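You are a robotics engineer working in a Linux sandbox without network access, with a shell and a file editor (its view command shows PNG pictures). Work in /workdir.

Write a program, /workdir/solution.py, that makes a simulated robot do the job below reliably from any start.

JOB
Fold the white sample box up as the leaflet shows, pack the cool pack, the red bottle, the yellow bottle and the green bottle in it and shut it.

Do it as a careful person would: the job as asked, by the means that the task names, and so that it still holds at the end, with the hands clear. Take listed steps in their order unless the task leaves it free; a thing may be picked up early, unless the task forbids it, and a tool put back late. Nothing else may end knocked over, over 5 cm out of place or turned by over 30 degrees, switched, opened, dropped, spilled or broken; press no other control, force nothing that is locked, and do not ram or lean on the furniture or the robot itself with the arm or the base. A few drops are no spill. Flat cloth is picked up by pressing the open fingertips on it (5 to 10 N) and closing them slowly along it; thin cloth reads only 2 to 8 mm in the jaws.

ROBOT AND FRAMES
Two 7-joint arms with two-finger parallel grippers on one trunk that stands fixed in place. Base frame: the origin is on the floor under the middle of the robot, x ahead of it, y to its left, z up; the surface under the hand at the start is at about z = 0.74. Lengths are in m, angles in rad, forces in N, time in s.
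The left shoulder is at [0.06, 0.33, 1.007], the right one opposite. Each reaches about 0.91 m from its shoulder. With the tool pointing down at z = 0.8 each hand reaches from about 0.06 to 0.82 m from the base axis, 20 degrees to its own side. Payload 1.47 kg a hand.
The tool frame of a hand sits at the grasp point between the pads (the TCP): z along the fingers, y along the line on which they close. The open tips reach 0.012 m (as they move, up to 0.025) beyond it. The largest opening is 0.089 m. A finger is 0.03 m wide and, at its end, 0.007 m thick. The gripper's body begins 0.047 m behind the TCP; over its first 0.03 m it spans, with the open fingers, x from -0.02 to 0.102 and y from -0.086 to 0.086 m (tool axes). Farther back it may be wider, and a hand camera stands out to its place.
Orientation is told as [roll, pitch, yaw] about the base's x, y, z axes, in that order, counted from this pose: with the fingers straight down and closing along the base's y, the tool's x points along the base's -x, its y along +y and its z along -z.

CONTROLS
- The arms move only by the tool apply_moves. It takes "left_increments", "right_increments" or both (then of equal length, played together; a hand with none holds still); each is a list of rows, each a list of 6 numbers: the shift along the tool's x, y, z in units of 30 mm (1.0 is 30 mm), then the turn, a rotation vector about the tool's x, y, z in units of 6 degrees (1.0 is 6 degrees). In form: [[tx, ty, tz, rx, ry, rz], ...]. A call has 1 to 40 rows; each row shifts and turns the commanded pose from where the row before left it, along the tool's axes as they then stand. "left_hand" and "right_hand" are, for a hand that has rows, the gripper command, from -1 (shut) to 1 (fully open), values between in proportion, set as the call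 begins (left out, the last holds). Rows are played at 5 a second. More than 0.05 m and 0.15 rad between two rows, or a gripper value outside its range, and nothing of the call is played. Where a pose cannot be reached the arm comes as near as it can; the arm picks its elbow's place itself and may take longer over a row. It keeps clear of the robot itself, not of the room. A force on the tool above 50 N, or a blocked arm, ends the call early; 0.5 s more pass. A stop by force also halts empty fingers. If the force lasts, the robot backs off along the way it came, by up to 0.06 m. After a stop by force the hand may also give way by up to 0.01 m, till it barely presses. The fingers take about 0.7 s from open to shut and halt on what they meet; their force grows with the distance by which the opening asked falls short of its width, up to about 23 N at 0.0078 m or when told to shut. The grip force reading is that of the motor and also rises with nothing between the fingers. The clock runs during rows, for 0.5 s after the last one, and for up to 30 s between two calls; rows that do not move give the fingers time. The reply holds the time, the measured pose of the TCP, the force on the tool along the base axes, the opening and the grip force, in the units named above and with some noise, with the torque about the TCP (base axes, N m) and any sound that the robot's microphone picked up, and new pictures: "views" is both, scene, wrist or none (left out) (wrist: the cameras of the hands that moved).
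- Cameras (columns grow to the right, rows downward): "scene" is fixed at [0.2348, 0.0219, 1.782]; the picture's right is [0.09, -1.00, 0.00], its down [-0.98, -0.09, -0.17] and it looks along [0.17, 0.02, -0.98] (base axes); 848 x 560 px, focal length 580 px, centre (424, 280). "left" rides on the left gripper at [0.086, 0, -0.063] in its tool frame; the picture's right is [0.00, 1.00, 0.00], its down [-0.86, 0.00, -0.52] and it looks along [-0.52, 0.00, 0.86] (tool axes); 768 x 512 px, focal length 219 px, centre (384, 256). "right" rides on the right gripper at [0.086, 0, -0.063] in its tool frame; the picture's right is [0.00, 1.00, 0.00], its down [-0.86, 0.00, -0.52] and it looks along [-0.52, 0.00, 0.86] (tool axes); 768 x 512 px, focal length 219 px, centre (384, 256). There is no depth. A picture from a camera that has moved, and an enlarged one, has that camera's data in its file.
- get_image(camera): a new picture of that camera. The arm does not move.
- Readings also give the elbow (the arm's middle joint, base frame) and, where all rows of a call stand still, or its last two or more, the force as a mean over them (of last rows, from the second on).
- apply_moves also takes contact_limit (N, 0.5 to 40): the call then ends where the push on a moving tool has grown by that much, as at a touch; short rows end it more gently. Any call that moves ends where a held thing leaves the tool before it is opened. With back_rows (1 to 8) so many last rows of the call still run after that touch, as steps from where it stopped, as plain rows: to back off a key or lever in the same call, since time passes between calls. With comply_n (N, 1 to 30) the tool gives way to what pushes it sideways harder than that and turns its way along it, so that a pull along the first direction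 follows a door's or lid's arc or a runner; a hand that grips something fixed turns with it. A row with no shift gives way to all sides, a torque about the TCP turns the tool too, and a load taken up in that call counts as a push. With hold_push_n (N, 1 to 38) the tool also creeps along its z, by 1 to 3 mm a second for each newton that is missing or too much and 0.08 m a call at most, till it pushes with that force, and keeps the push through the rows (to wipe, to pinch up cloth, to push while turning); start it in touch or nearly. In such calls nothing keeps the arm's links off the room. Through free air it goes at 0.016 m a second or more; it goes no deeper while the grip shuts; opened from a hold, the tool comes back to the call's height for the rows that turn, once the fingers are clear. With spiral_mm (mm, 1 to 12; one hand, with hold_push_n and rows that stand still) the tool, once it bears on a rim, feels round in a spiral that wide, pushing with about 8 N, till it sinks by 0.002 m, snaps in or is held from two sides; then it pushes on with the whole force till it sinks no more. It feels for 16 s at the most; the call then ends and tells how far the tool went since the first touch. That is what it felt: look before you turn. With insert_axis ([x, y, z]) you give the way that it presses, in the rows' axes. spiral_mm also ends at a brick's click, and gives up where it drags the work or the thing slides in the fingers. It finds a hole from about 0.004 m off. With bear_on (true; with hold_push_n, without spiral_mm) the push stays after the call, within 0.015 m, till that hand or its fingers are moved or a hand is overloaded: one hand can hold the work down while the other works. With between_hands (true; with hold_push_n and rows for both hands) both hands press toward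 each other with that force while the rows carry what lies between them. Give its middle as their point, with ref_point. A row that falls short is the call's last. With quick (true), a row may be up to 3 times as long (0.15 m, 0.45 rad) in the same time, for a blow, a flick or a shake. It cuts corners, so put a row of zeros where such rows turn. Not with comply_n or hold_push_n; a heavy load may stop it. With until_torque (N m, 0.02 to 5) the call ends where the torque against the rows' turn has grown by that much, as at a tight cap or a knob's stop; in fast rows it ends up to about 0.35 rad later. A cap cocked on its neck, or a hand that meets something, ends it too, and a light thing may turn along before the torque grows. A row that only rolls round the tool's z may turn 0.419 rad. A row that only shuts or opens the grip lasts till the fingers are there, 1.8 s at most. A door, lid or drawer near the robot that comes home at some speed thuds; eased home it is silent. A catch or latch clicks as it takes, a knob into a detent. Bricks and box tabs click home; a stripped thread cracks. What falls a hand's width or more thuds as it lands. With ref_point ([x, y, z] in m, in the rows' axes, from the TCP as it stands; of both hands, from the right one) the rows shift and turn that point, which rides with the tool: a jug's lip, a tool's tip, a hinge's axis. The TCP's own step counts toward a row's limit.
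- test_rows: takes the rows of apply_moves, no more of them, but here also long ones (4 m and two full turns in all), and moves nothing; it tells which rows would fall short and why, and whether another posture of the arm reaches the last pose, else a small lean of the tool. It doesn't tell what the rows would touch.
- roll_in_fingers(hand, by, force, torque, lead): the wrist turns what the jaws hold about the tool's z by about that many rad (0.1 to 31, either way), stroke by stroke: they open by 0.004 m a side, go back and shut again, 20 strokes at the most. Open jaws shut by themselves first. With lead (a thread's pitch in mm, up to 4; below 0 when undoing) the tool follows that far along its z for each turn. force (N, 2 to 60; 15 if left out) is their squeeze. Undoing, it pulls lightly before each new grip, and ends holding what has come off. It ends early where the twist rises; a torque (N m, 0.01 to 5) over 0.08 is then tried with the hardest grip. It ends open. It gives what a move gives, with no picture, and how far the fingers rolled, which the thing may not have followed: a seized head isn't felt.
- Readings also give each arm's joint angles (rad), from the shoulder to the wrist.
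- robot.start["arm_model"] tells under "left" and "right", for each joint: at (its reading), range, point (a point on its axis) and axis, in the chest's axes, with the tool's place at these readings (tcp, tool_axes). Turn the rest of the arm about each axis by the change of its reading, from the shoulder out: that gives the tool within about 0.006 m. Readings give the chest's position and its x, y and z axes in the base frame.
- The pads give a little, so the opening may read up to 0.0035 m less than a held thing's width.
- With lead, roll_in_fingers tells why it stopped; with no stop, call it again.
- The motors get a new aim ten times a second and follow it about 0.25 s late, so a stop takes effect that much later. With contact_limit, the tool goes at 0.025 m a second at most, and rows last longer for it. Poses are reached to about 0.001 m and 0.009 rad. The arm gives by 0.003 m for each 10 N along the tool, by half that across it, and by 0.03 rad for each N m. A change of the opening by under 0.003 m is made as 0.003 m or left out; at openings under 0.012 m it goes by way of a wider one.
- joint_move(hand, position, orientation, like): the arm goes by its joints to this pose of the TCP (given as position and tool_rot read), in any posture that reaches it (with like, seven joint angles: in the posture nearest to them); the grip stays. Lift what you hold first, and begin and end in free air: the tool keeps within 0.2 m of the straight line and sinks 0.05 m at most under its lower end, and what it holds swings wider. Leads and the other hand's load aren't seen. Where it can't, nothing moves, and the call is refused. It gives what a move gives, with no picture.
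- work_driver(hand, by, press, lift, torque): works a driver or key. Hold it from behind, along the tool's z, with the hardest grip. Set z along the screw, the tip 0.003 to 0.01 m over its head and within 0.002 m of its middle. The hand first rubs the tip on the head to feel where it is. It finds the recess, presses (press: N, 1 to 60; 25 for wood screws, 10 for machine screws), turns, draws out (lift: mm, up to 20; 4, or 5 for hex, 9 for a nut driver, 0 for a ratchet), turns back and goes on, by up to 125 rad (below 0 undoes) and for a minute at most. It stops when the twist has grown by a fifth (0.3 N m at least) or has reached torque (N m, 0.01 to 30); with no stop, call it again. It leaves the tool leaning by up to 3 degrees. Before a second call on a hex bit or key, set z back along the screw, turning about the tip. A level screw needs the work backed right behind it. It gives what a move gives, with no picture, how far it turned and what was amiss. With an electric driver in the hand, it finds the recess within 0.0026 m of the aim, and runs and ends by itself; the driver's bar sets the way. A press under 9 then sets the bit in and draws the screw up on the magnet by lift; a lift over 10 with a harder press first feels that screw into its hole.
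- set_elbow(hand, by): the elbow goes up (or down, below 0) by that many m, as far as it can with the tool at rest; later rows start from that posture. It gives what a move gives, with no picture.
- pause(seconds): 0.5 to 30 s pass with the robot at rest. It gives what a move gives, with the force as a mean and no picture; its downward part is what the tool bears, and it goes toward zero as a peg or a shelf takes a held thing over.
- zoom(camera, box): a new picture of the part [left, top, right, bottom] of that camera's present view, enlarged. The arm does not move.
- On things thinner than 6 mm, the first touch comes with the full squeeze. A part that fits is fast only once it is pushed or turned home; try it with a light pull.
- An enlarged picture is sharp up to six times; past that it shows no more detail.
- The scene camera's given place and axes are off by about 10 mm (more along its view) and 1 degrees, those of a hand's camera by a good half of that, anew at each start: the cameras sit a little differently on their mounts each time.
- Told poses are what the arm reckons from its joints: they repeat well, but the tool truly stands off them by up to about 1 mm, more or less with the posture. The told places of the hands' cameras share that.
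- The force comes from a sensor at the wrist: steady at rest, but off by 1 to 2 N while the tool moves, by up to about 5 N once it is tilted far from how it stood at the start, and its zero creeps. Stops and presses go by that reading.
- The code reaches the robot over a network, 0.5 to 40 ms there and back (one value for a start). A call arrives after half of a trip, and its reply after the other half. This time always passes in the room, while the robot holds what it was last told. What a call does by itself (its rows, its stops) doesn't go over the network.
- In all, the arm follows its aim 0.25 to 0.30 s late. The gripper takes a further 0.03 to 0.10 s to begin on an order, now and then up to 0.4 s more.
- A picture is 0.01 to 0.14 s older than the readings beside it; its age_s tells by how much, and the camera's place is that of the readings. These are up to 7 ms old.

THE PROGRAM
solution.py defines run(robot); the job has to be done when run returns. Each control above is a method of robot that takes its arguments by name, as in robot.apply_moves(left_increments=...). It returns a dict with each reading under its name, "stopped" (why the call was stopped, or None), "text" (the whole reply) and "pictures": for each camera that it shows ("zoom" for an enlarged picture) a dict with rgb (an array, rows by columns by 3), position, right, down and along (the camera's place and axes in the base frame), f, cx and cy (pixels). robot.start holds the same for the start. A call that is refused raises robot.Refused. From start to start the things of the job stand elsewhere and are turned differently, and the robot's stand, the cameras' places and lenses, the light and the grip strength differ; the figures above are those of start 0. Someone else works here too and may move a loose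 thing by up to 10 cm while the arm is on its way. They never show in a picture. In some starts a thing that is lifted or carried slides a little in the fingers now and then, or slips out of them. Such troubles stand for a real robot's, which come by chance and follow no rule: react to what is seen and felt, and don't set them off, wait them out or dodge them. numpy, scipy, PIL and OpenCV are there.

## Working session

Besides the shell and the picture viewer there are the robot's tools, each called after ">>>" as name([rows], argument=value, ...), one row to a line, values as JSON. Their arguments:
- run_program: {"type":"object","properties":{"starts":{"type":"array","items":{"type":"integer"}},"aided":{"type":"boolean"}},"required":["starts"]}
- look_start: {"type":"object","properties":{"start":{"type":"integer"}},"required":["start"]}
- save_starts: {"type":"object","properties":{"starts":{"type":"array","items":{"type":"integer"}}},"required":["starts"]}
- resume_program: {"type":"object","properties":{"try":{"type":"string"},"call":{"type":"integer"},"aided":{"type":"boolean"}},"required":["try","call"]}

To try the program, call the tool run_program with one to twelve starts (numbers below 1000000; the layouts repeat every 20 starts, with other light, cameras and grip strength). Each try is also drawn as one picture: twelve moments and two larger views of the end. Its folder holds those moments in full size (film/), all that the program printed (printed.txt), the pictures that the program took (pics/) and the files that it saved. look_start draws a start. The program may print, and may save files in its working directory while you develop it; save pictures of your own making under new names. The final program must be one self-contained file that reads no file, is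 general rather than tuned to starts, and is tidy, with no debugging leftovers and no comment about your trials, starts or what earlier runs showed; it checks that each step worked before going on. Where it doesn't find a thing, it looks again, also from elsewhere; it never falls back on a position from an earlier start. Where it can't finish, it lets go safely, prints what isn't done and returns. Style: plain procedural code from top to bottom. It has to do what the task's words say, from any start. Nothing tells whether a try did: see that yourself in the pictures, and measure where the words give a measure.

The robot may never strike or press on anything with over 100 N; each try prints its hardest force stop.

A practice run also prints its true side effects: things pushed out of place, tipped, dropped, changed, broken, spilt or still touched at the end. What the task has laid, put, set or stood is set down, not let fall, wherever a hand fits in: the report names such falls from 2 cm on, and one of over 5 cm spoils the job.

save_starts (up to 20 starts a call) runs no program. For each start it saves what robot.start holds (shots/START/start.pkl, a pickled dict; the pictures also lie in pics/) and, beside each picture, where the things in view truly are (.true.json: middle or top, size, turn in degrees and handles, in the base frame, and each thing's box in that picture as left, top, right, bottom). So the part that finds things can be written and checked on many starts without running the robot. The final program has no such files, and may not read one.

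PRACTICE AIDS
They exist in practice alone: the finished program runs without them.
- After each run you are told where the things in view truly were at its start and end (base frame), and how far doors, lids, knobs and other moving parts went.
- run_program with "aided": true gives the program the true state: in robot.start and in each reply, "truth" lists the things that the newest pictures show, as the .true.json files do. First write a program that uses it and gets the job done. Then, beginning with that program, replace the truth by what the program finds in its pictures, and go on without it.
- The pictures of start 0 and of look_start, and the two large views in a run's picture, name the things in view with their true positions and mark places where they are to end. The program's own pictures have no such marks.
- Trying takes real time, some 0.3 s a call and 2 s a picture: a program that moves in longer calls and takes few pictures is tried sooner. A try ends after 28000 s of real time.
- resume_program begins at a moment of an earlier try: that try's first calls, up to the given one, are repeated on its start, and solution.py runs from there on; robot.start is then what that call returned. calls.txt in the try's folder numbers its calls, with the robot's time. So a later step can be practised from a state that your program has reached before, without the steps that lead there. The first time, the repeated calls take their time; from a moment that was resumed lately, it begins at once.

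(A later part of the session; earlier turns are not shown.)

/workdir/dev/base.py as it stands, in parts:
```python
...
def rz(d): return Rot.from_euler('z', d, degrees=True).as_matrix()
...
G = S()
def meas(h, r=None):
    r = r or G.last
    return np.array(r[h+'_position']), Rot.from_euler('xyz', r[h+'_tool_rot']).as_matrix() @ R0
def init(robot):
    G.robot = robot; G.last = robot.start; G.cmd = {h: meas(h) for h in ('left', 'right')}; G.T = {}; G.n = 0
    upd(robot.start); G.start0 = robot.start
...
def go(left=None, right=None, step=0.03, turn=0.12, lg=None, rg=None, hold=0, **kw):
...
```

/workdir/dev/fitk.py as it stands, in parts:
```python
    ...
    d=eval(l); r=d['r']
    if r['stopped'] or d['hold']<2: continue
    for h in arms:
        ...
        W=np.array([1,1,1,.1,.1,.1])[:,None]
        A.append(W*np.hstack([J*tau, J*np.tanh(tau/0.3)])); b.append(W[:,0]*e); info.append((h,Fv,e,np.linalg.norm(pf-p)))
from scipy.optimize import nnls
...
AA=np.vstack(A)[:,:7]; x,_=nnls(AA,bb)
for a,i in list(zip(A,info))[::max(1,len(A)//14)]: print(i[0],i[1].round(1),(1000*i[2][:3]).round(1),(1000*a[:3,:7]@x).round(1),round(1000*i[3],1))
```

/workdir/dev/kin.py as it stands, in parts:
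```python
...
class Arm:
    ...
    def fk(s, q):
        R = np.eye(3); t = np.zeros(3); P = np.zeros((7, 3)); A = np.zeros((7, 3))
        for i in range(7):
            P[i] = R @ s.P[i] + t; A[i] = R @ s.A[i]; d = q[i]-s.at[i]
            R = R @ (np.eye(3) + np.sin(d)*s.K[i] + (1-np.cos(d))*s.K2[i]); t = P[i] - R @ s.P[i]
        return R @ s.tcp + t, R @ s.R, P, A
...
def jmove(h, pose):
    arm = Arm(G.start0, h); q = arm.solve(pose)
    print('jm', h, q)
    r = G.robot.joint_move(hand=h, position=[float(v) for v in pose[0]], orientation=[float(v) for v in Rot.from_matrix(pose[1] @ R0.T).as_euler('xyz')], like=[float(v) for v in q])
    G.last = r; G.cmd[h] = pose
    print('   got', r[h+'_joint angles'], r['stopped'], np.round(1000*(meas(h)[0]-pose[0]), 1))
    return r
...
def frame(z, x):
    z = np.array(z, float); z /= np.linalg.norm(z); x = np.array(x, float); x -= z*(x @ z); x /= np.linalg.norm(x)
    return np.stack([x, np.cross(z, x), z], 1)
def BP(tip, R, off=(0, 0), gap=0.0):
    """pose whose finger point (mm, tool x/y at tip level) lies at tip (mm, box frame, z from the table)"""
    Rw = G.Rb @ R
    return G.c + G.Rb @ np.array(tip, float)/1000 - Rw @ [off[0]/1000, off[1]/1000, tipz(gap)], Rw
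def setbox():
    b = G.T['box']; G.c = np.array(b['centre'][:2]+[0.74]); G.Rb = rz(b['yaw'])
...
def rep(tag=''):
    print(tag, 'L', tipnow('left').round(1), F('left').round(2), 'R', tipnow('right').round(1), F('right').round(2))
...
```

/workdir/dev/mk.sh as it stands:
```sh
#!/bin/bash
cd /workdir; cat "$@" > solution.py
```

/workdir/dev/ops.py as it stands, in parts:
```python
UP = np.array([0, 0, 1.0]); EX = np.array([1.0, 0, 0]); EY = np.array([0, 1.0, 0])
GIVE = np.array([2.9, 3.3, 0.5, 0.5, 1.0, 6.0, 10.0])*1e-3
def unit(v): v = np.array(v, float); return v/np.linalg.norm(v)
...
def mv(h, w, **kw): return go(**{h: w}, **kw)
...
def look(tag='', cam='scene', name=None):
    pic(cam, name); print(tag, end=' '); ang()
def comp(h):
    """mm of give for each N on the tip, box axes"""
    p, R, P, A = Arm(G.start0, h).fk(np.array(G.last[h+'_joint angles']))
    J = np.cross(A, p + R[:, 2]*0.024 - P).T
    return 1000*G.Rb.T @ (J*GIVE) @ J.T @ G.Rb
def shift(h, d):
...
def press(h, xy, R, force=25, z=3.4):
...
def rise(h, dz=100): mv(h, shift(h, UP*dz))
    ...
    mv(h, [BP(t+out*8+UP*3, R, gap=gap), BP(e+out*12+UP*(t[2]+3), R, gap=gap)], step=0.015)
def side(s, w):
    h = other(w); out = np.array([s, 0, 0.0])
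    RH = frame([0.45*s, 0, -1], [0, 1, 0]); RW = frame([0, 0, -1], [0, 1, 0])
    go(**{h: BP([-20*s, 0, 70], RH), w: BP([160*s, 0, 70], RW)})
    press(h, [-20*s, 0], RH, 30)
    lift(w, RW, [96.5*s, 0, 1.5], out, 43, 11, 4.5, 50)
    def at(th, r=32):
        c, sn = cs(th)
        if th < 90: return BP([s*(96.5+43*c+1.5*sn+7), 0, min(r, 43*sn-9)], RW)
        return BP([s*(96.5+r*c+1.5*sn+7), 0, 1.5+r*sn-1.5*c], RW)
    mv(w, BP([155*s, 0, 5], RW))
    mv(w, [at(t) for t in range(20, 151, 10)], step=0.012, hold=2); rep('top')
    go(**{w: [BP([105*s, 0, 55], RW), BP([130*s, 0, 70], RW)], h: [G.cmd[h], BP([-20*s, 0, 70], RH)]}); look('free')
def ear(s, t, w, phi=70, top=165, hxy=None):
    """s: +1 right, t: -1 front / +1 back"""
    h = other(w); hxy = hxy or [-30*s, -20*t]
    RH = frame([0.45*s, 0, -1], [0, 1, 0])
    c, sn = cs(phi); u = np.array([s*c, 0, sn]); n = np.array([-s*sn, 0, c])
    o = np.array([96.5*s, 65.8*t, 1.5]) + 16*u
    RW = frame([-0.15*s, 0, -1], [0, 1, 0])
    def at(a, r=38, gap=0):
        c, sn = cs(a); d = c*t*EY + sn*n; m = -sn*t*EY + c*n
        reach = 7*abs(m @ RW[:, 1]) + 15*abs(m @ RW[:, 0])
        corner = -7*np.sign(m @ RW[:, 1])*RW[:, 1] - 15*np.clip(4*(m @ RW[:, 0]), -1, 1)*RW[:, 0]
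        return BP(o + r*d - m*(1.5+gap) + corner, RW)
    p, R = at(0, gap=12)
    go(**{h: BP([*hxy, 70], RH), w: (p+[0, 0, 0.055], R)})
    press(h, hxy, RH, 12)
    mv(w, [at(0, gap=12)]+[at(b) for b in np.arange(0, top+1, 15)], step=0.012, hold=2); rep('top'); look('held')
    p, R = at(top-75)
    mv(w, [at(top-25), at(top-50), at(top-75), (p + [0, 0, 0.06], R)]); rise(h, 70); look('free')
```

```bash
cd /workdir; sed -i "s/if r\['stopped'\] or d\['hold'\]<2: continue/if r['stopped'] or d['hold']<2: continue/; s/for a,i in list(zip(A,info))\[::max(1,len(A)\/\/14)\]/for a,i in list(zip(A,info))[::max(1,len(A)\/\/40)]/; s/round(1000\*i\[3\],1))/i[4])/; s/np.linalg.norm(pf-p)))/np.linalg.norm(pf-p),r[h+'_joint angles']))/" dev/fitk.py; python3 dev/fitk.py runs/014_start2/log.txt
```

```text
[ 1.6294  1.6907  0.5795  0.7507  0.2318  0.     39.2046] rms 1.2626524674942097
[ 1.5358  1.6862  0.6621  0.7533  0.1193  0.      0.      0.2887  0.      0.013   0.      0.      0.     12.2611] rms 1.2619175480795224
left [ 7.2  3.  34.4] [12.5  0.5 18.7] [12.1  0.2 14. ] [0.037, 0.169, 0.152, 2.573, 1.475, 0.232, -0.52]
left [ 3.2 -4.4 24.1] [ 7.2 -3.9 12.9] [ 7.9 -2.2  9.6] [0.037, 0.169, 0.145, 2.573, 1.428, 0.241, -0.475]
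left [ 3.5  0.9 28.3] [ 9.3 -0.2 15. ] [ 9.2 -0.4 10.9] [0.038, 0.169, 0.147, 2.574, 1.436, 0.236, -0.483]
left [ 2.2 -0.7 29. ] [ 8.4 -1.8 14.5] [ 9.  -1.  10.8] [0.038, 0.169, 0.147, 2.573, 1.433, 0.237, -0.48]
left [ 2.1 -0.7 29. ] [ 8.4 -1.8 14.5] [ 8.9 -1.1 10.8] [0.038, 0.169, 0.147, 2.573, 1.433, 0.237, -0.48]
left [-2.9  1.9 32.9] [ 6.3 -0.2 14.7] [ 8.4 -0.3 10.4] [0.038, 0.164, 0.143, 2.581, 1.417, 0.239, -0.466]
right [ 8.2 -8.5  2.7] [ 7.8 -8.5  1.9] [ 8.5 -7.8  2.6] [0.749, 1.073, -0.017, 0.976, -0.003, 1.091, 0.017]
left [-3.   2.2 32.8] [ 6.2  0.1 14.7] [ 8.4 -0.1 10.4] [0.038, 0.164, 0.143, 2.581, 1.417, 0.237, -0.464]
right [ 6.  -8.4 -0.4] [ 5.5 -8.9 -2.6] [ 6.5 -7.7 -1. ] [0.752, 1.065, -0.014, 0.942, -0.003, 1.14, 0.021]
left [-3.1  2.2 32.9] [ 6.2  0.1 14.7] [ 8.3 -0.1 10.3] [0.038, 0.164, 0.143, 2.581, 1.417, 0.237, -0.464]
right [ 8.8 -5.1  4.5] [ 8.3 -5.2  4.6] [ 8.1 -5.6  5.4] [0.766, 1.023, -0.012, 0.979, -0.005, 1.131, 0.037]
left [-1.9  1.4 30. ] [ 6.2  0.1 14.7] [ 7.9 -0.3  9.8] [0.038, 0.164, 0.143, 2.581, 1.415, 0.239, -0.464]
right [ 0.9 -2.8  5.3] [ 1.2 -0.3  4.2] [ 3.  -0.5  4.6] [0.822, 1.063, 0.007, 0.932, -0.007, 1.143, 0.096]
right [ 1.7  0.6 18. ] [ 5.9  3.8 17. ] [ 6.2  4.2 17.2] [0.592, 1.014, 0.295, 1.211, 0.298, 0.827, -0.204]
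right [ 2.4  1.4 18.5] [ 5.9  3.8 17. ] [ 6.5  4.4 18. ] [0.592, 1.014, 0.295, 1.213, 0.3, 0.826, -0.202]
right [ 2.3  1.4 18.6] [ 5.8  3.8 17. ] [ 6.5  4.4 18. ] [0.592, 1.014, 0.295, 1.213, 0.3, 0.827, -0.202]
right [ 2.4  1.4 18.6] [ 5.8  3.8 17. ] [ 6.6  4.3 18. ] [0.592, 1.014, 0.295, 1.213, 0.3, 0.827, -0.202]
right [ 2.3  1.4 18.6] [ 5.8  3.8 17. ] [ 6.5  4.4 18. ] [0.592, 1.014, 0.295, 1.213, 0.3, 0.827, -0.202]
right [ 2.3  1.3 18.6] [ 5.8  3.8 17. ] [ 6.5  4.4 18. ] [0.592, 1.014, 0.295, 1.213, 0.3, 0.827, -0.202]
right [ 2.3  1.4 18.6] [ 5.8  3.7 17. ] [ 6.5  4.4 17.9] [0.592, 1.014, 0.295, 1.213, 0.3, 0.827, -0.202]
right [ 2.2  1.3 18.7] [ 5.8  3.7 17. ] [ 6.5  4.4 18. ] [0.592, 1.014, 0.295, 1.213, 0.3, 0.827, -0.202]
right [ 2.2  1.2 18.7] [ 5.7  3.7 17. ] [ 6.5  4.4 18. ] [0.592, 1.014, 0.295, 1.213, 0.3, 0.827, -0.202]
right [ 2.3  2.  23. ] [ 7.   5.8 21.6] [ 7.3  5.9 23.4] [0.649, 1.173, 0.25, 0.874, 0.222, 1.086, -0.096]
right [-1.3 -0.9  4.1] [-0.3  0.4  1.2] [0.6 1.2 3.4] [0.665, 1.229, 0.241, 0.756, 0.209, 1.169, -0.07]
right [ 3.2  2.6 16. ] [ 5.8  4.2 15.2] [ 5.8  4.  17.3] [0.653, 1.187, 0.248, 0.845, 0.216, 1.103, -0.089]
right [-2.4 -1.7  8.9] [0.2 1.8 5.3] [1.5 2.4 7.5] [0.661, 1.227, 0.244, 0.766, 0.209, 1.159, -0.073]
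right [-2.1 -1.5  8.4] [0.3 2.  5.1] [1.5 2.2 7.2] [0.663, 1.227, 0.244, 0.764, 0.209, 1.161, -0.073]
left [ 3.2  0.4 12. ] [6.  0.6 8.1] [ 4.4 -0.3  5.2] [0.164, 0.162, -0.044, 2.576, 1.389, 0.278, -0.457]
left [ 0.3  2.9 14.2] [4.5 2.3 8.1] [4.1 0.5 4.9] [0.164, 0.161, -0.047, 2.58, 1.381, 0.278, -0.452]
```

View /workdir/runs/014_start2/film.png

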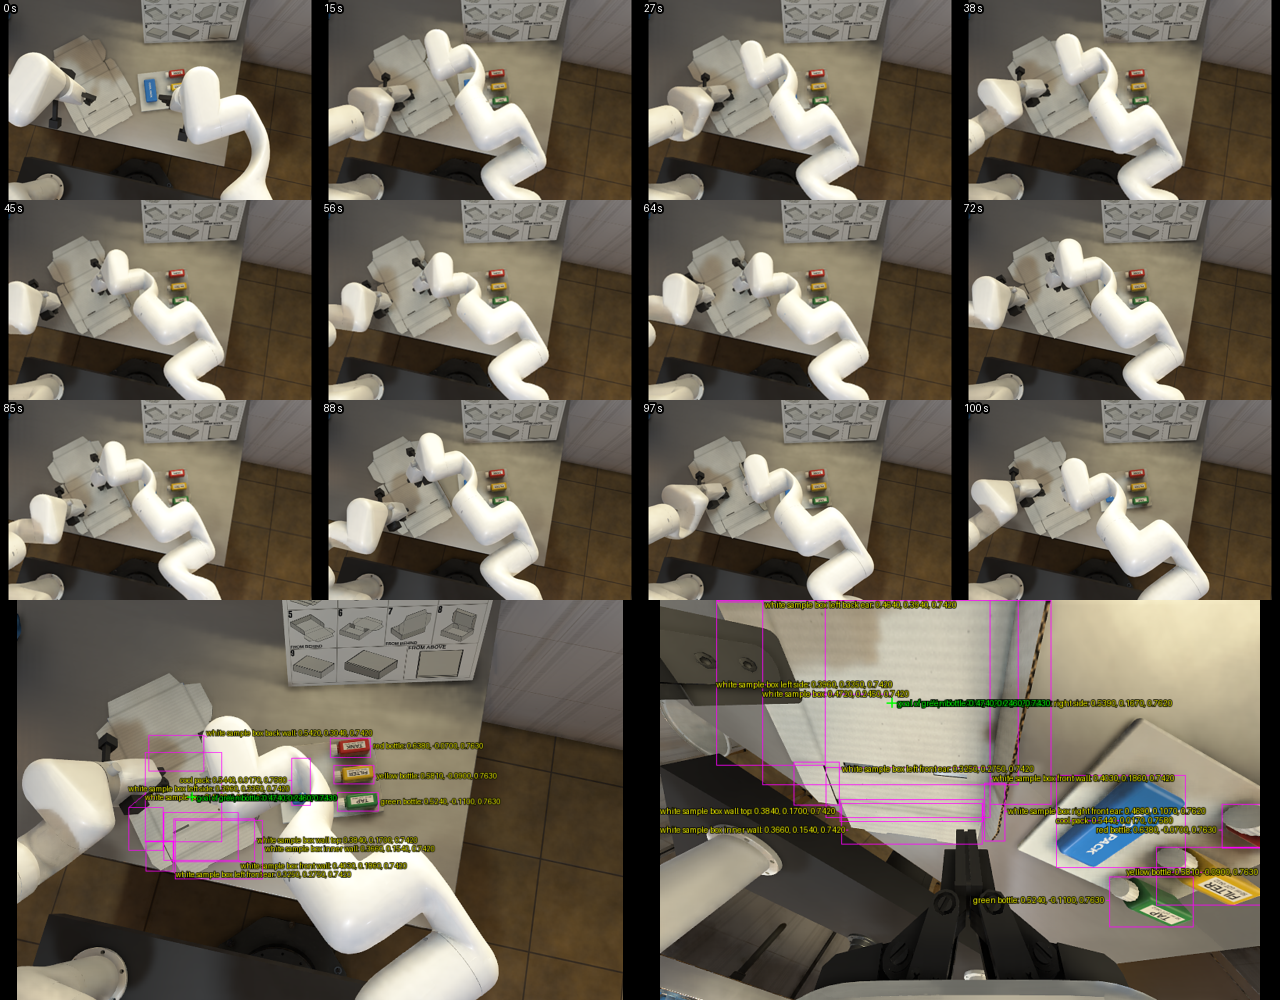

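```bash
cd /workdir; cat > dev/fitk.py <<'E'
import sys
exec(open('/workdir/dev/base.py').read()); exec(open('/workdir/dev/kin.py').read())
st=pickle.load(open('/workdir/shots/13/start.pkl','rb'))
arms={h:Arm(st,h) for h in('left','right')}
A=[];b=[];info=[];seen=set()
for f in sys.argv[1:]:
  for l in open(f):
    d=eval(l); r=d['r']
    if r['stopped'] or d['hold']<2: continue
    for h in arms:
        Fv=np.array(r.get(h+'_mean force',r[h+'_force'])); M=np.array(r[h+'_moment'])
        if np.linalg.norm(Fv)<4: continue
        p,R=meas(h,r); pc,Rc=map(np.array,d['cmd'][h])
        key=(h,tuple(pc.round(4)),tuple((Fv/2).round()))
        if key in seen: continue
        seen.add(key)
        e=np.r_[p-pc,Rot.from_matrix(R@Rc.T).as_rotvec()]
        pf,_,P,Ax=arms[h].fk(np.array(r[h+'_joint angles']))
        J=np.vstack([np.cross(Ax,pf-P).T,Ax.T]); tau=J.T@np.r_[Fv,M]
        W=np.array([1,1,1,.1,.1,.1])[:,None]; z=R[:,2]
        X=np.array([np.r_[z*(z@Fv),0,0,0],np.r_[Fv-z*(z@Fv),0,0,0],np.r_[0,0,0,M]]).T
        A.append(W*np.hstack([J*tau,X])); b.append(W[:,0]*e); info.append((h,Fv,e,M))
from scipy.optimize import nnls
AA=np.vstack(A); bb=np.concatenate(b); x,_=nnls(AA,bb)
print(x*1000, 'rms',1000*np.sqrt(np.mean((AA@x-bb)**2)))
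for a,i in list(zip(A,info))[::max(1,len(A)//12)]: print(i[0],i[1].round(1),(1000*i[2]).round(1),(1000*a[:3]@x).round(1),i[3])
E
python3 dev/fitk.py runs/014_start2/log.txt runs/013_start13/log.txt
```

```text
[ 0.8975  0.7568  1.084   1.3052  0.6393  1.1833  0.      0.2709  0.1772 22.4041] rms 0.4448494699237631
left [ 7.2  3.  34.4] [ 12.5   0.5  18.7  -9.1 -36.4  -1.8] [13.1  1.4 19.1] [-0.32 -0.11 -0.08]
left [ 2.2 -0.7 29. ] [  8.4  -1.8  14.5  -8.6 -26.5  -3.6] [ 8.8 -0.7 15.2] [-0.25 -0.07  0.02]
left [-3.   2.2 32.8] [  6.2   0.1  14.7  -7.5 -20.2  -0.5] [ 6.6  1.  15.6] [-0.2   0.05  0.03]
left [-1.9  1.4 30. ] [  6.2   0.1  14.7  -7.6 -20.2  -1.5] [ 6.6  0.6 14.5] [-0.2   0.01  0.03]
right [ 2.4  1.4 18.5] [  5.9   3.8  17.   17.6 -12.6  -3.4] [ 6.1  4.3 16.8] [ 0.05  0.17 -0.02]
right [ 3.2  2.6 16. ] [  5.8   4.2  15.2  15.6 -15.6  -1.4] [ 5.7  4.  15.5] [0.1  0.06 0.03]
left [ 0.3  2.9 14.2] [  4.5   2.3   8.1  -0.5 -14.2   7.1] [3.9 1.7 7.2] [-0.04 -0.02 -0.04]
left [-3.5  0.3 27.4] [ 4.6 -0.4 11.  -4.7 -5.6 -2.2] [ 4.3 -0.5 11. ] [-0.12  0.2   0.03]
left [ 0.6 -0.8 24.7] [  5.9  -0.5  11.3  -3.9 -11.4  -2.2] [ 6.3 -0.8 10.9] [-0.11  0.15  0.01]
right [-3.8 -9.  -0.6] [ -2.4  -5.7  -4.5 -12.9   5.5  -0.2] [-2.5 -5.9 -3.4] [-0.22  0.05  0.  ]
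left [ 0.3  2.6 24.9] [ 6.4  0.9 11.6 -2.2 -9.9 -0.2] [ 6.4  0.8 10.8] [-0.04  0.14 -0.03]
right [ -4.4 -11.4   0.1] [ -2.8  -7.3  -4.5 -17.1   8.4  -2.2] [-2.7 -7.2 -3.8] [-0.26  0.06  0.  ]
right [ -5.1 -11.1   7.1] [-1.4 -4.4 -0.2 -7.5  5.4 -1.2] [-1.6 -4.9  0.4] [-0.19  0.08 -0.03]
left [-2.6  0.1 12.9] [ 1.1 -0.2  5.7 -1.8 -1.4 -1.2] [ 1.4 -0.3  5.1] [-0.1   0.12  0.03]
```

```bash
cd /workdir; python3 - <<'E'
s=open('/workdir/dev/ops.py').read()
s=s.replace("GIVE = np.array([2.9, 3.3, 0.5, 0.5, 1.0, 6.0, 10.0])*1e-3","GIVE = np.array([0.9, 0.78, 1.05, 1.25, 0.8, 1.2, 1.0])*1e-3")
s=s.replace("    return 1000*G.Rb.T @ (J*GIVE) @ J.T @ G.Rb","    return G.Rb.T @ (1000*(J*GIVE) @ J.T + 0.19*np.eye(3) + 0.08*np.outer(R[:, 2], R[:, 2])) @ G.Rb")
s=s.replace("def side(s, w):","def holdR(h): return frame([0.12, 0, -1], [0, 1, 0]) if h == 'left' else frame([-0.45, 0.1, -1], [0, 1, 0])\ndef side(s, w):")
s=s.replace("    RH = frame([0.45*s, 0, -1], [0, 1, 0]); RW = frame([0, 0, -1], [0, 1, 0])\n    go(**{h: BP([-20*s, 0, 70], RH), w: BP([160*s, 0, 70], RW)})\n    press(h, [-20*s, 0], RH, 30)",
 "    RH = holdR(h); RW = frame([0, 0, -1], [0, 1, 0]); hx = -45 if s > 0 else 25\n    go(**{h: BP([hx, 0, 70], RH), w: BP([160*s, 0, 70], RW)})\n    press(h, [hx, 0], RH, 32)")
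s=s.replace("BP([-20*s, 0, 70], RH)]}); look","BP([hx, 0, 70], RH)]}); look")
s=s.replace("hxy = hxy or [-30*s, -20*t]\n    RH = frame([0.45*s, 0, -1], [0, 1, 0])","hxy = hxy or [-50 if s > 0 else 30, -30*t]\n    RH = holdR(h)")
s=s.replace("+ 16*u\n    RW = frame([-0.15*s, 0, -1], [0, 1, 0])","+ 12*u\n    RW = frame(-u, [0, 1, 0])")
s+='''
def drag(h, c1, yaw1, force=8):
    R = frame([0, 0, -1], [0, 1, 0]); g = 0.0888
    mv(h, BP([0, 20, 40], R, gap=g)); mv(h, BP([0, 20, 8], R, gap=g))
    d = comp(h) @ UP*force
    mv(h, BP(np.array([0, 20, 3.4])-d, R, gap=g), step=0.004, hold=2); rep('drag press')
    c0 = G.c.copy(); y0 = G.T['box']['yaw']; W = []
    for k in np.linspace(0, 1, 12)[1:]:
        G.c = c0 + k*(np.array([*c1, 0.74])-c0); G.Rb = rz(y0+k*(yaw1-y0)); W.append(BP(np.array([0, 20, 3.4])-d, R, gap=g))
    mv(h, W, step=0.008, turn=0.05, hold=2); rep('dragged'); rise(h, 60); look('dragged')
'''
open('/workdir/dev/ops.py','w').write(s)
E
cat > dev/e7.py <<'E'
def run(robot):
    init(robot); setbox()
    RR = frame([0, 0, -1], [0, 1, 0])
    jmove('left', BP([0, 20, 120], RR))
    drag('left', [0.46, 0.27], -75); setbox()
    mv('left', BP([-60, 0, 120], RR))
    jmove('right', BP([170, 0, 120], RR))
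    go(lg=-1, rg=-1, hold=3)
    side(1, 'right'); setbox()
    side(-1, 'left'); setbox()
    ear(-1, -1, 'left'); setbox()
    ear(1, -1, 'right'); setbox()
    print(G.n)
E
dev/mk.sh dev/base.py dev/kin.py dev/ops.py dev/e7.py
```

```text
(no output)
```

>>> run_program(starts=[2], aided=true)

```text
start 2: the program ran to its end; ended at 100 s after 57 calls; force stops 0; side effects: none; picture: runs/015_start2/film.png
truly, at the start (base frame, m): white sample box middle [0.484, 0.243, 0.741], turned -48.0 degrees; cool pack middle [0.544, 0.017, 0.758], turned 109.0 degrees; white sample box inside top [0.485, 0.244, 0.743], turned -48.0 degrees; red bottle middle [0.638, -0.07, 0.763], turned 109.0 degrees; yellow bottle middle [0.581, -0.09, 0.763], turned 109.0 degrees; green bottle middle [0.524, -0.11, 0.763], turned 109.0 degrees; white sample box front wall middle [0.417, 0.182, 0.741], turned to -0.0 degrees (shut 90.0, open 0.0); white sample box wall top middle [0.398, 0.165, 0.741], turned to -0.0 degrees (shut 90.0, open 0.0); white sample box inner wall middle [0.38, 0.149, 0.741], turned to 0.0 degrees (shut 90.0, open 0.0); white sample box left front ear middle [0.336, 0.268, 0.741], turned to -0.0 degrees (shut 90.0, open 0.0); white sample box left side middle [0.404, 0.33, 0.741], turned to 0.0 degrees (shut 90.0, open 0.0); white sample box right front ear middle [0.495, 0.093, 0.741], turned to -0.0 degrees (shut 90.0, open 0.0); white sample board middle [0.563, -0.04, 0.744], turned 109.0 degrees; white sample box back wall middle [0.551, 0.304, 0.741], turned to -0.0 degrees (shut 90.0, open 0.0); white sample box right side middle [0.563, 0.156, 0.741], turned to 0.0 degrees (shut 90.0, open 0.0); white sample box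 left back ear middle [0.471, 0.391, 0.741], turned to 0.0 degrees (shut 90.0, open 0.0)
truly, at the end (base frame, m): white sample box middle [0.462, 0.281, 0.742], turned -47.0 degrees; cool pack middle [0.544, 0.017, 0.758], turned 109.0 degrees; white sample box inside top [0.464, 0.282, 0.743], turned -47.0 degrees; red bottle middle [0.638, -0.07, 0.763], turned 109.0 degrees; yellow bottle middle [0.581, -0.09, 0.763], turned 109.0 degrees; green bottle middle [0.524, -0.11, 0.763], turned 109.0 degrees; white sample box right front ear middle [0.461, 0.159, 0.769], turned to 47.3 degrees (shut 90.0, open 0.0); white sample box left side middle [0.382, 0.367, 0.742], turned to 0.0 degrees (shut 90.0, open 0.0); white sample box back wall middle [0.529, 0.343, 0.742], turned to 0.0 degrees (shut 90.0, open 0.0); white sample box front wall middle [0.396, 0.219, 0.742], turned to 0.0 degrees (shut 90.0, open 0.0); white sample box wall top middle [0.378, 0.202, 0.742], turned to 1.1 degrees (shut 90.0, open 0.0); white sample box inner wall middle [0.36, 0.185, 0.742], turned to 0.1 degrees (shut 90.0, open 0.0); white sample box right side middle [0.535, 0.204, 0.761], turned to 64.7 degrees (shut 90.0, open 0.0); white sample box left back ear middle [0.448, 0.429, 0.742], turned to 0.3 degrees (shut 90.0, open 0.0); white sample box left front ear middle [0.314, 0.304, 0.742], turned to 0.0 degrees (shut 90.0, open 0.0); white sample box right back ear middle [0.601, 0.265, 0.761], turned to -0.6 degrees (shut 90.0, open 0.0)
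truly, parts that move: white sample box front wall turns from 90 (shut) to 0 (open) degrees: -0 at the start, -0 to -0 on the way, 0 at the end; white sample box wall top turns from 90 (shut) to 0 (open) degrees: -0 at the start, -0 to 1.1 on the way, 1.1 at the end; white sample box inner wall turns from 90 (shut) to 0 (open) degrees: 0 at the start, 0 to 0.1 on the way, 0.1 at the end; white sample box left front ear turns from 90 (shut) to 0 (open) degrees: -0 at the start, -0 to -0 on the way, 0 at the end; white sample box left side turns from 90 (shut) to 0 (open) degrees: 0 at the start, 0 to 0 on the way, 0 at the end; white sample box right front ear turns from 90 (shut) to 0 (open) degrees: -0 at the start, -5.8 to 94.8 on the way, 47.3 at the end; white sample box back wall turns from 90 (shut) to 0 (open) degrees: -0 at the start, -0 to -0 on the way, 0 at the end; white sample box right side turns from 90 (shut) to 0 (open) degrees: 0 at the start, 0 to 137.5 on the way, 64.7 at the end
jm left [ 0.166   0.0266  0.0004  2.2641 -0.0001  0.8509  0.8993]
   got [0.232, 0.028, -0.068, 2.264, 0.007, 0.85, 0.894] None [ 0.   0.1 -0.4]
drag press L [-1.3 19.   3.7] [-1.54 -0.56  8.07] R [ 247.1 -273.9  300.7] [-0.01  0.06  0.14]
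dragged L [-1.  21.5  3.1] [1.45 1.63 5.55] R [ 376.8 -115.5  300.6] [-0.06  0.06  0.12]
dragged     {} [16.  3.  2.] -52.0 0
jm right [ 0.7233  0.8572 -0.0014  1.0164  0.0011  1.2678  0.0588]
   got [0.724, 0.859, -0.005, 1.012, 0.005, 1.271, 0.059] None [-0.3  0.1  0.4]
press left [-45.7   0.3   3. ] [-0.2  1.1 30.6]
table [152.6   0.    0.6] [-0.2  0.2  1.6]
  pre [144.6  -0.2   0.7] [ 9.3 -0.7  2.6]
  pre [144.4  -0.3   0.7] [10.3  1.6  0.8]
  a 20 meas 20.5 r 42.5 rad 10.4 tan 4.0
  a 50 meas 53.4 r 42.4 rad 8.8 tan 3.6
top L [-46.2   0.2   3. ] [-0.95  1.16 30.78] R [80.3  0.3 22.5] [ 5.35 -3.43  4.67]
free     {'right front ear': -0.6, 'right side': 70.2, 'right back ear': -0.6} [-2. -3.  2.] -52.0 0
short right 0.0303 [0.63, 0.939, 0.278, 1.351, 0.302, 0.717, -0.082]
press right [24.4  0.3  5.1] [ 1.   1.5 29.5]
table [-152.3   -0.1    0.6] [ 0.  -0.3  0.8]
  pre [-142.2    0.6    3.1] [-1.6 -1.2  3.3]
  pre [-137.1    2.5    4.4] [-0.  -0.2  0.1]
  pre [-131.8    3.6    5.4] [ 0.  -0.1  0. ]
  a 20 meas 25.1 r 39.0 rad 0.1 tan -0.1
  a 50 meas 51.8 r 41.2 rad -0.0 tan 0.0
top L [-76.3   0.6  19.2] [ 0.02 -0.18 -0.12] R [24.3  0.2  5.2] [ 1.04  1.26 29.65]
free     {'right front ear': -0.6, 'right side': 70.1, 'right back ear': -0.6} [ 0. -6.  2.] -52.0 0
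press right [29.  30.6  5.3] [-0.9  2.9 10.4]
top L [-84.4 -44.4  20. ] [-0.08 -0.01  0.04] R [29.  30.6  5.3] [ 0.14  1.55 11.33]
held     {'right front ear': -0.6, 'right side': 70.1, 'right back ear': -0.6} [1. 1. 1.] -52.0 0
free     {'right front ear': -0.6, 'right side': 70.0, 'right back ear': -0.6} [ 0. -3.  2.] -52.0 0
press left [-50.9  29.5   2.9] [-0.3 -0.8  8.4]
press left [-50.9  29.5   2.8] [-0.3  0.1 10.8]
top L [-51.6  31.5   2.7] [-0.76  3.74 10.64] R [ 81.9 -46.3  19.4] [-0.68 -3.35  1.38]
held     {'wall top': 1.1, 'right front ear': 94.8, 'right side': 64.6, 'right back ear': -0.6} [-21.  27.   1.] -47.0 0
free     {'wall top': 1.1, 'right front ear': 47.3, 'right side': 64.7, 'right back ear': -0.6} [-22.  24.   2.] -47.0 0
48
```

```bash
cd /workdir; head -12 $(ls -d runs/* | tail -1)/printed.txt
```

```text
jm left [ 0.166   0.0266  0.0004  2.2641 -0.0001  0.8509  0.8993]
   got [0.232, 0.028, -0.068, 2.264, 0.007, 0.85, 0.894] None [ 0.   0.1 -0.4]
drag press L [-1.3 19.   3.7] [-1.54 -0.56  8.07] R [ 247.1 -273.9  300.7] [-0.01  0.06  0.14]
dragged L [-1.  21.5  3.1] [1.45 1.63 5.55] R [ 376.8 -115.5  300.6] [-0.06  0.06  0.12]
dragged     {} [16.  3.  2.] -52.0 0
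jm right [ 0.7233  0.8572 -0.0014  1.0164  0.0011  1.2678  0.0588]
   got [0.724, 0.859, -0.005, 1.012, 0.005, 1.271, 0.059] None [-0.3  0.1  0.4]
press left [-45.7   0.3   3. ] [-0.2  1.1 30.6]
table [152.6   0.    0.6] [-0.2  0.2  1.6]
  pre [144.6  -0.2   0.7] [ 9.3 -0.7  2.6]
  pre [144.4  -0.3   0.7] [10.3  1.6  0.8]
  a 20 meas 20.5 r 42.5 rad 10.4 tan 4.0
```

```bash
cd /workdir; ls; ls dev runs; cat dev/mk.sh; cat dev/base.py; cat dev/kin.py
```

```text
dev
pics
runs
shots
solution.py
start0
dev:
base.py
e1.py
e2.py
e3.py
e4.py
e5.py
e6.py
e7.py
fitk.py
grip_rect.py
kin.py
mk.sh
mont.py
ops.py
ortho.py
outl.py

runs:
002_start7
003_start7
004_start6
005_start8
006_start8
007_start13
008_start13
009_start13
010_start13
011_start13
012_start13
013_start13
014_start2
015_start2
#!/bin/bash
cd /workdir; cat "$@" > solution.py
import numpy as np, pickle
from PIL import Image
from scipy.spatial.transform import Rotation as Rot
np.set_printoptions(precision=4, suppress=True, linewidth=170)
R0 = np.diag([-1.0, 1.0, -1.0])
def rx(d): return Rot.from_euler('x', d, degrees=True).as_matrix()
def ry(d): return Rot.from_euler('y', d, degrees=True).as_matrix()
def rz(d): return Rot.from_euler('z', d, degrees=True).as_matrix()
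class S: pass
G = S()
def meas(h, r=None):
    r = r or G.last
    return np.array(r[h+'_position']), Rot.from_euler('xyz', r[h+'_tool_rot']).as_matrix() @ R0
def init(robot):
    G.robot = robot; G.last = robot.start; G.cmd = {h: meas(h) for h in ('left', 'right')}; G.T = {}; G.n = 0
    upd(robot.start); G.start0 = robot.start
def upd(r):
    for t in r.get('truth', []) or []:
        G.T[t['name'].replace('white sample ', '')] = t
def seg(a, b, n):
    rv = Rot.from_matrix(a[1].T @ b[1]).as_rotvec()
    return [(a[0] + (b[0]-a[0])*k/n, a[1] @ Rot.from_rotvec(rv*k/n).as_matrix()) for k in range(1, n+1)]
def need(a, b, step, turn):
    return max(1, int(np.ceil(np.linalg.norm(b[0]-a[0])/step-1e-9)), int(np.ceil(Rot.from_matrix(a[1].T @ b[1]).magnitude()/turn-1e-9)))
def rows(a, path):
    out = []
    for b in path:
        out.append(list(a[1].T @ (b[0]-a[0])/0.03) + list(np.degrees(Rot.from_matrix(a[1].T @ b[1]).as_rotvec())/6))
        a = b
    return [[float(v) for v in r] for r in out]
def go(left=None, right=None, step=0.03, turn=0.12, lg=None, rg=None, hold=0, **kw):
    W = {h: ([w] if isinstance(w, tuple) else list(w)) for h, w in (('left', left), ('right', right)) if w is not None}
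    for h, g in (('left', lg), ('right', rg)):
        if g is not None and h not in W: W[h] = [G.cmd[h]]
    m = max(len(w) for w in W.values())
    P = {h: [] for h in W}; cur = {h: G.cmd[h] for h in W}
    for i in range(m):
        tg = {h: W[h][min(i, len(W[h])-1)] for h in W}
        n = max(need(cur[h], tg[h], step, turn) for h in W)
        for h in W: P[h] += seg(cur[h], tg[h], n); cur[h] = tg[h]
    for h in W: P[h] += [cur[h]]*hold
    N = len(next(iter(P.values())))
    for s in range(0, N, 40):
        a = dict(kw)
        if s+40 < N: a.pop('views', None)
        for h in W: a[h+'_increments'] = rows(G.cmd[h], P[h][s:s+40])
        if lg is not None: a['left_hand'] = lg
        if rg is not None: a['right_hand'] = rg
        r = G.robot.apply_moves(**a); G.last = r; upd(r); G.n += 1
        for h in W: G.cmd[h] = P[h][s:s+40][-1]
        open('log.txt','a').write(repr({'cmd':{h:(G.cmd[h][0].tolist(),G.cmd[h][1].tolist()) for h in G.cmd},'r':{k:v for k,v in r.items() if k not in ('pictures','text','truth')},'hold':hold,'kw':list(kw)})+'\n')
        if r['stopped']:
            print('STOP', r['stopped'])
            for h in W: G.cmd[h] = meas(h)
            break
    for h in W:
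        e = np.linalg.norm(meas(h)[0]-G.cmd[h][0])
        if e > 0.02: print('short', h, round(e, 4), r[h+'_joint angles'])
    return r
def pic(cam, name=None):
    r = G.robot.get_image(camera=cam); upd(r)
    p = r['pictures'][cam]
    if name: keep(p, name)
    return p
def keep(p, name):
    Image.fromarray(p['rgb']).save(name+'.png'); pickle.dump({k: v for k, v in p.items() if k != 'rgb'}, open(name+'.pkl', 'wb'))
def zoom(cam, box, name=None):
    W, H = (848, 560) if cam == 'scene' else (768, 512)
    box = np.clip(box, 0, [W, H, W, H])
    r = G.robot.zoom(camera=cam, box=[float(v) for v in box]); upd(r)
    p = r['pictures']['zoom']
    if name: keep(p, name)
    return p
def proj(p, X):
    d = np.asarray(X) - p['position']
    z = d @ p['along']
    return np.stack([p['cx'] + p['f']*(d @ p['right'])/z, p['cy'] + p['f']*(d @ p['down'])/z], -1)
def angles():
    return {k[4:]: t['now'] for k, t in G.T.items() if 'now' in t}
def skew(a): return np.array([[0, -a[2], a[1]], [a[2], 0, -a[0]], [-a[1], a[0], 0]])
class Arm:
    def __init__(s, start, h):
        m = start['arm_model'][h]; C = np.array(start['chest position']); A = np.array(start['chest axes']).T
        s.at = np.array(m['at']); s.lo, s.hi = np.array(m['range']).T
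        s.P = C + np.array(m['point']) @ A.T; s.A = np.array(m['axis']) @ A.T; s.A /= np.linalg.norm(s.A, axis=1)[:, None]
        s.tcp = C + A @ m['tcp']; s.R = Rot.from_matrix(A @ np.array(m['tool_axes']).T).as_matrix()
        s.K = [skew(a) for a in s.A]; s.K2 = [k @ k for k in s.K]
    def fk(s, q):
        R = np.eye(3); t = np.zeros(3); P = np.zeros((7, 3)); A = np.zeros((7, 3))
        for i in range(7):
            P[i] = R @ s.P[i] + t; A[i] = R @ s.A[i]; d = q[i]-s.at[i]
            R = R @ (np.eye(3) + np.sin(d)*s.K[i] + (1-np.cos(d))*s.K2[i]); t = P[i] - R @ s.P[i]
        return R @ s.tcp + t, R @ s.R, P, A
    def ik(s, pose, q, n=60, pref=None):
        q = np.array(q, float)
        for it in range(n):
            p, R, P, A = s.fk(q)
            e = np.r_[pose[0]-p, 0.2*Rot.from_matrix(pose[1] @ R.T).as_rotvec()]
            err = np.linalg.norm(e)
            if err < 2e-4 and (pref is None or it > 12): break
            J = np.vstack([np.cross(A, p-P).T, 0.2*A.T])
            Ji = J.T @ np.linalg.inv(J @ J.T + 1e-4*np.eye(6))
            dq = Ji @ (e*min(1, 0.1/err))
            if pref is not None and it < n-10: dq += (np.eye(7)-Ji @ J) @ ((pref-q)*[0.0,0.05,0.3,0.0,0.1,0.05,0.02])
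            q = np.clip(q + dq*min(1, 0.4/(abs(dq).max()+1e-9)), s.lo+0.05, s.hi-0.05)
        return q, err
    def solve(s, pose):
        d = pose[0]-s.P[0]; a = np.arctan2(d[1], d[0])*s.A[0][2]
        best = None
        for j7 in (0, -2, 2):
            for j5 in (0, -1.2, 1.2):
                q0 = np.array([a, 0, 0, 1.8, j5, 1.3, j7]); q, e = s.ik(pose, q0, pref=np.array([a, 0, 0, 1.8, 0, 1.3, 0]))
                if e < 1e-3:
                    c = -min((q-s.lo).min(), (s.hi-q).min()) + 0.2*abs(q[2])
                    if best is None or c < best[0]: best = (c, q)
            if best is not None and best[0] < -0.5: break
        return None if best is None else best[1]
def jmove(h, pose):
    arm = Arm(G.start0, h); q = arm.solve(pose)
    print('jm', h, q)
    r = G.robot.joint_move(hand=h, position=[float(v) for v in pose[0]], orientation=[float(v) for v in Rot.from_matrix(pose[1] @ R0.T).as_euler('xyz')], like=[float(v) for v in q])
    G.last = r; G.cmd[h] = pose
    print('   got', r[h+'_joint angles'], r['stopped'], np.round(1000*(meas(h)[0]-pose[0]), 1))
    return r
def tipz(gap): return 0.012 + 0.055*np.sqrt(1-((gap/2-0.009)/0.055)**2) - 0.04204
def gcmd(gap): return float(np.clip(2*gap/0.0888-1, -1, 1))
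def frame(z, x):
    z = np.array(z, float); z /= np.linalg.norm(z); x = np.array(x, float); x -= z*(x @ z); x /= np.linalg.norm(x)
    return np.stack([x, np.cross(z, x), z], 1)
def BP(tip, R, off=(0, 0), gap=0.0):
    """pose whose finger point (mm, tool x/y at tip level) lies at tip (mm, box frame, z from the table)"""
    Rw = G.Rb @ R
    return G.c + G.Rb @ np.array(tip, float)/1000 - Rw @ [off[0]/1000, off[1]/1000, tipz(gap)], Rw
def setbox():
    b = G.T['box']; G.c = np.array(b['centre'][:2]+[0.74]); G.Rb = rz(b['yaw'])
def tipnow(h):
    p, R = meas(h); return 1000*G.Rb.T @ (p + R[:, 2]*tipz(G.last[h+'_finger_gap']) - G.c)
def F(h): return G.Rb.T @ np.array(G.last.get(h+'_mean force', G.last[h+'_force']))
def rep(tag=''):
    print(tag, 'L', tipnow('left').round(1), F('left').round(2), 'R', tipnow('right').round(1), F('right').round(2))
def ang(names=None):
    a = angles(); b = G.T['box']
    print('   ', {k: v for k, v in a.items() if abs(v) > 0.4}, (1000*G.Rb.T @ (np.array(b['centre'])-G.c)).round(0), b['yaw'], b['tilt'])
```

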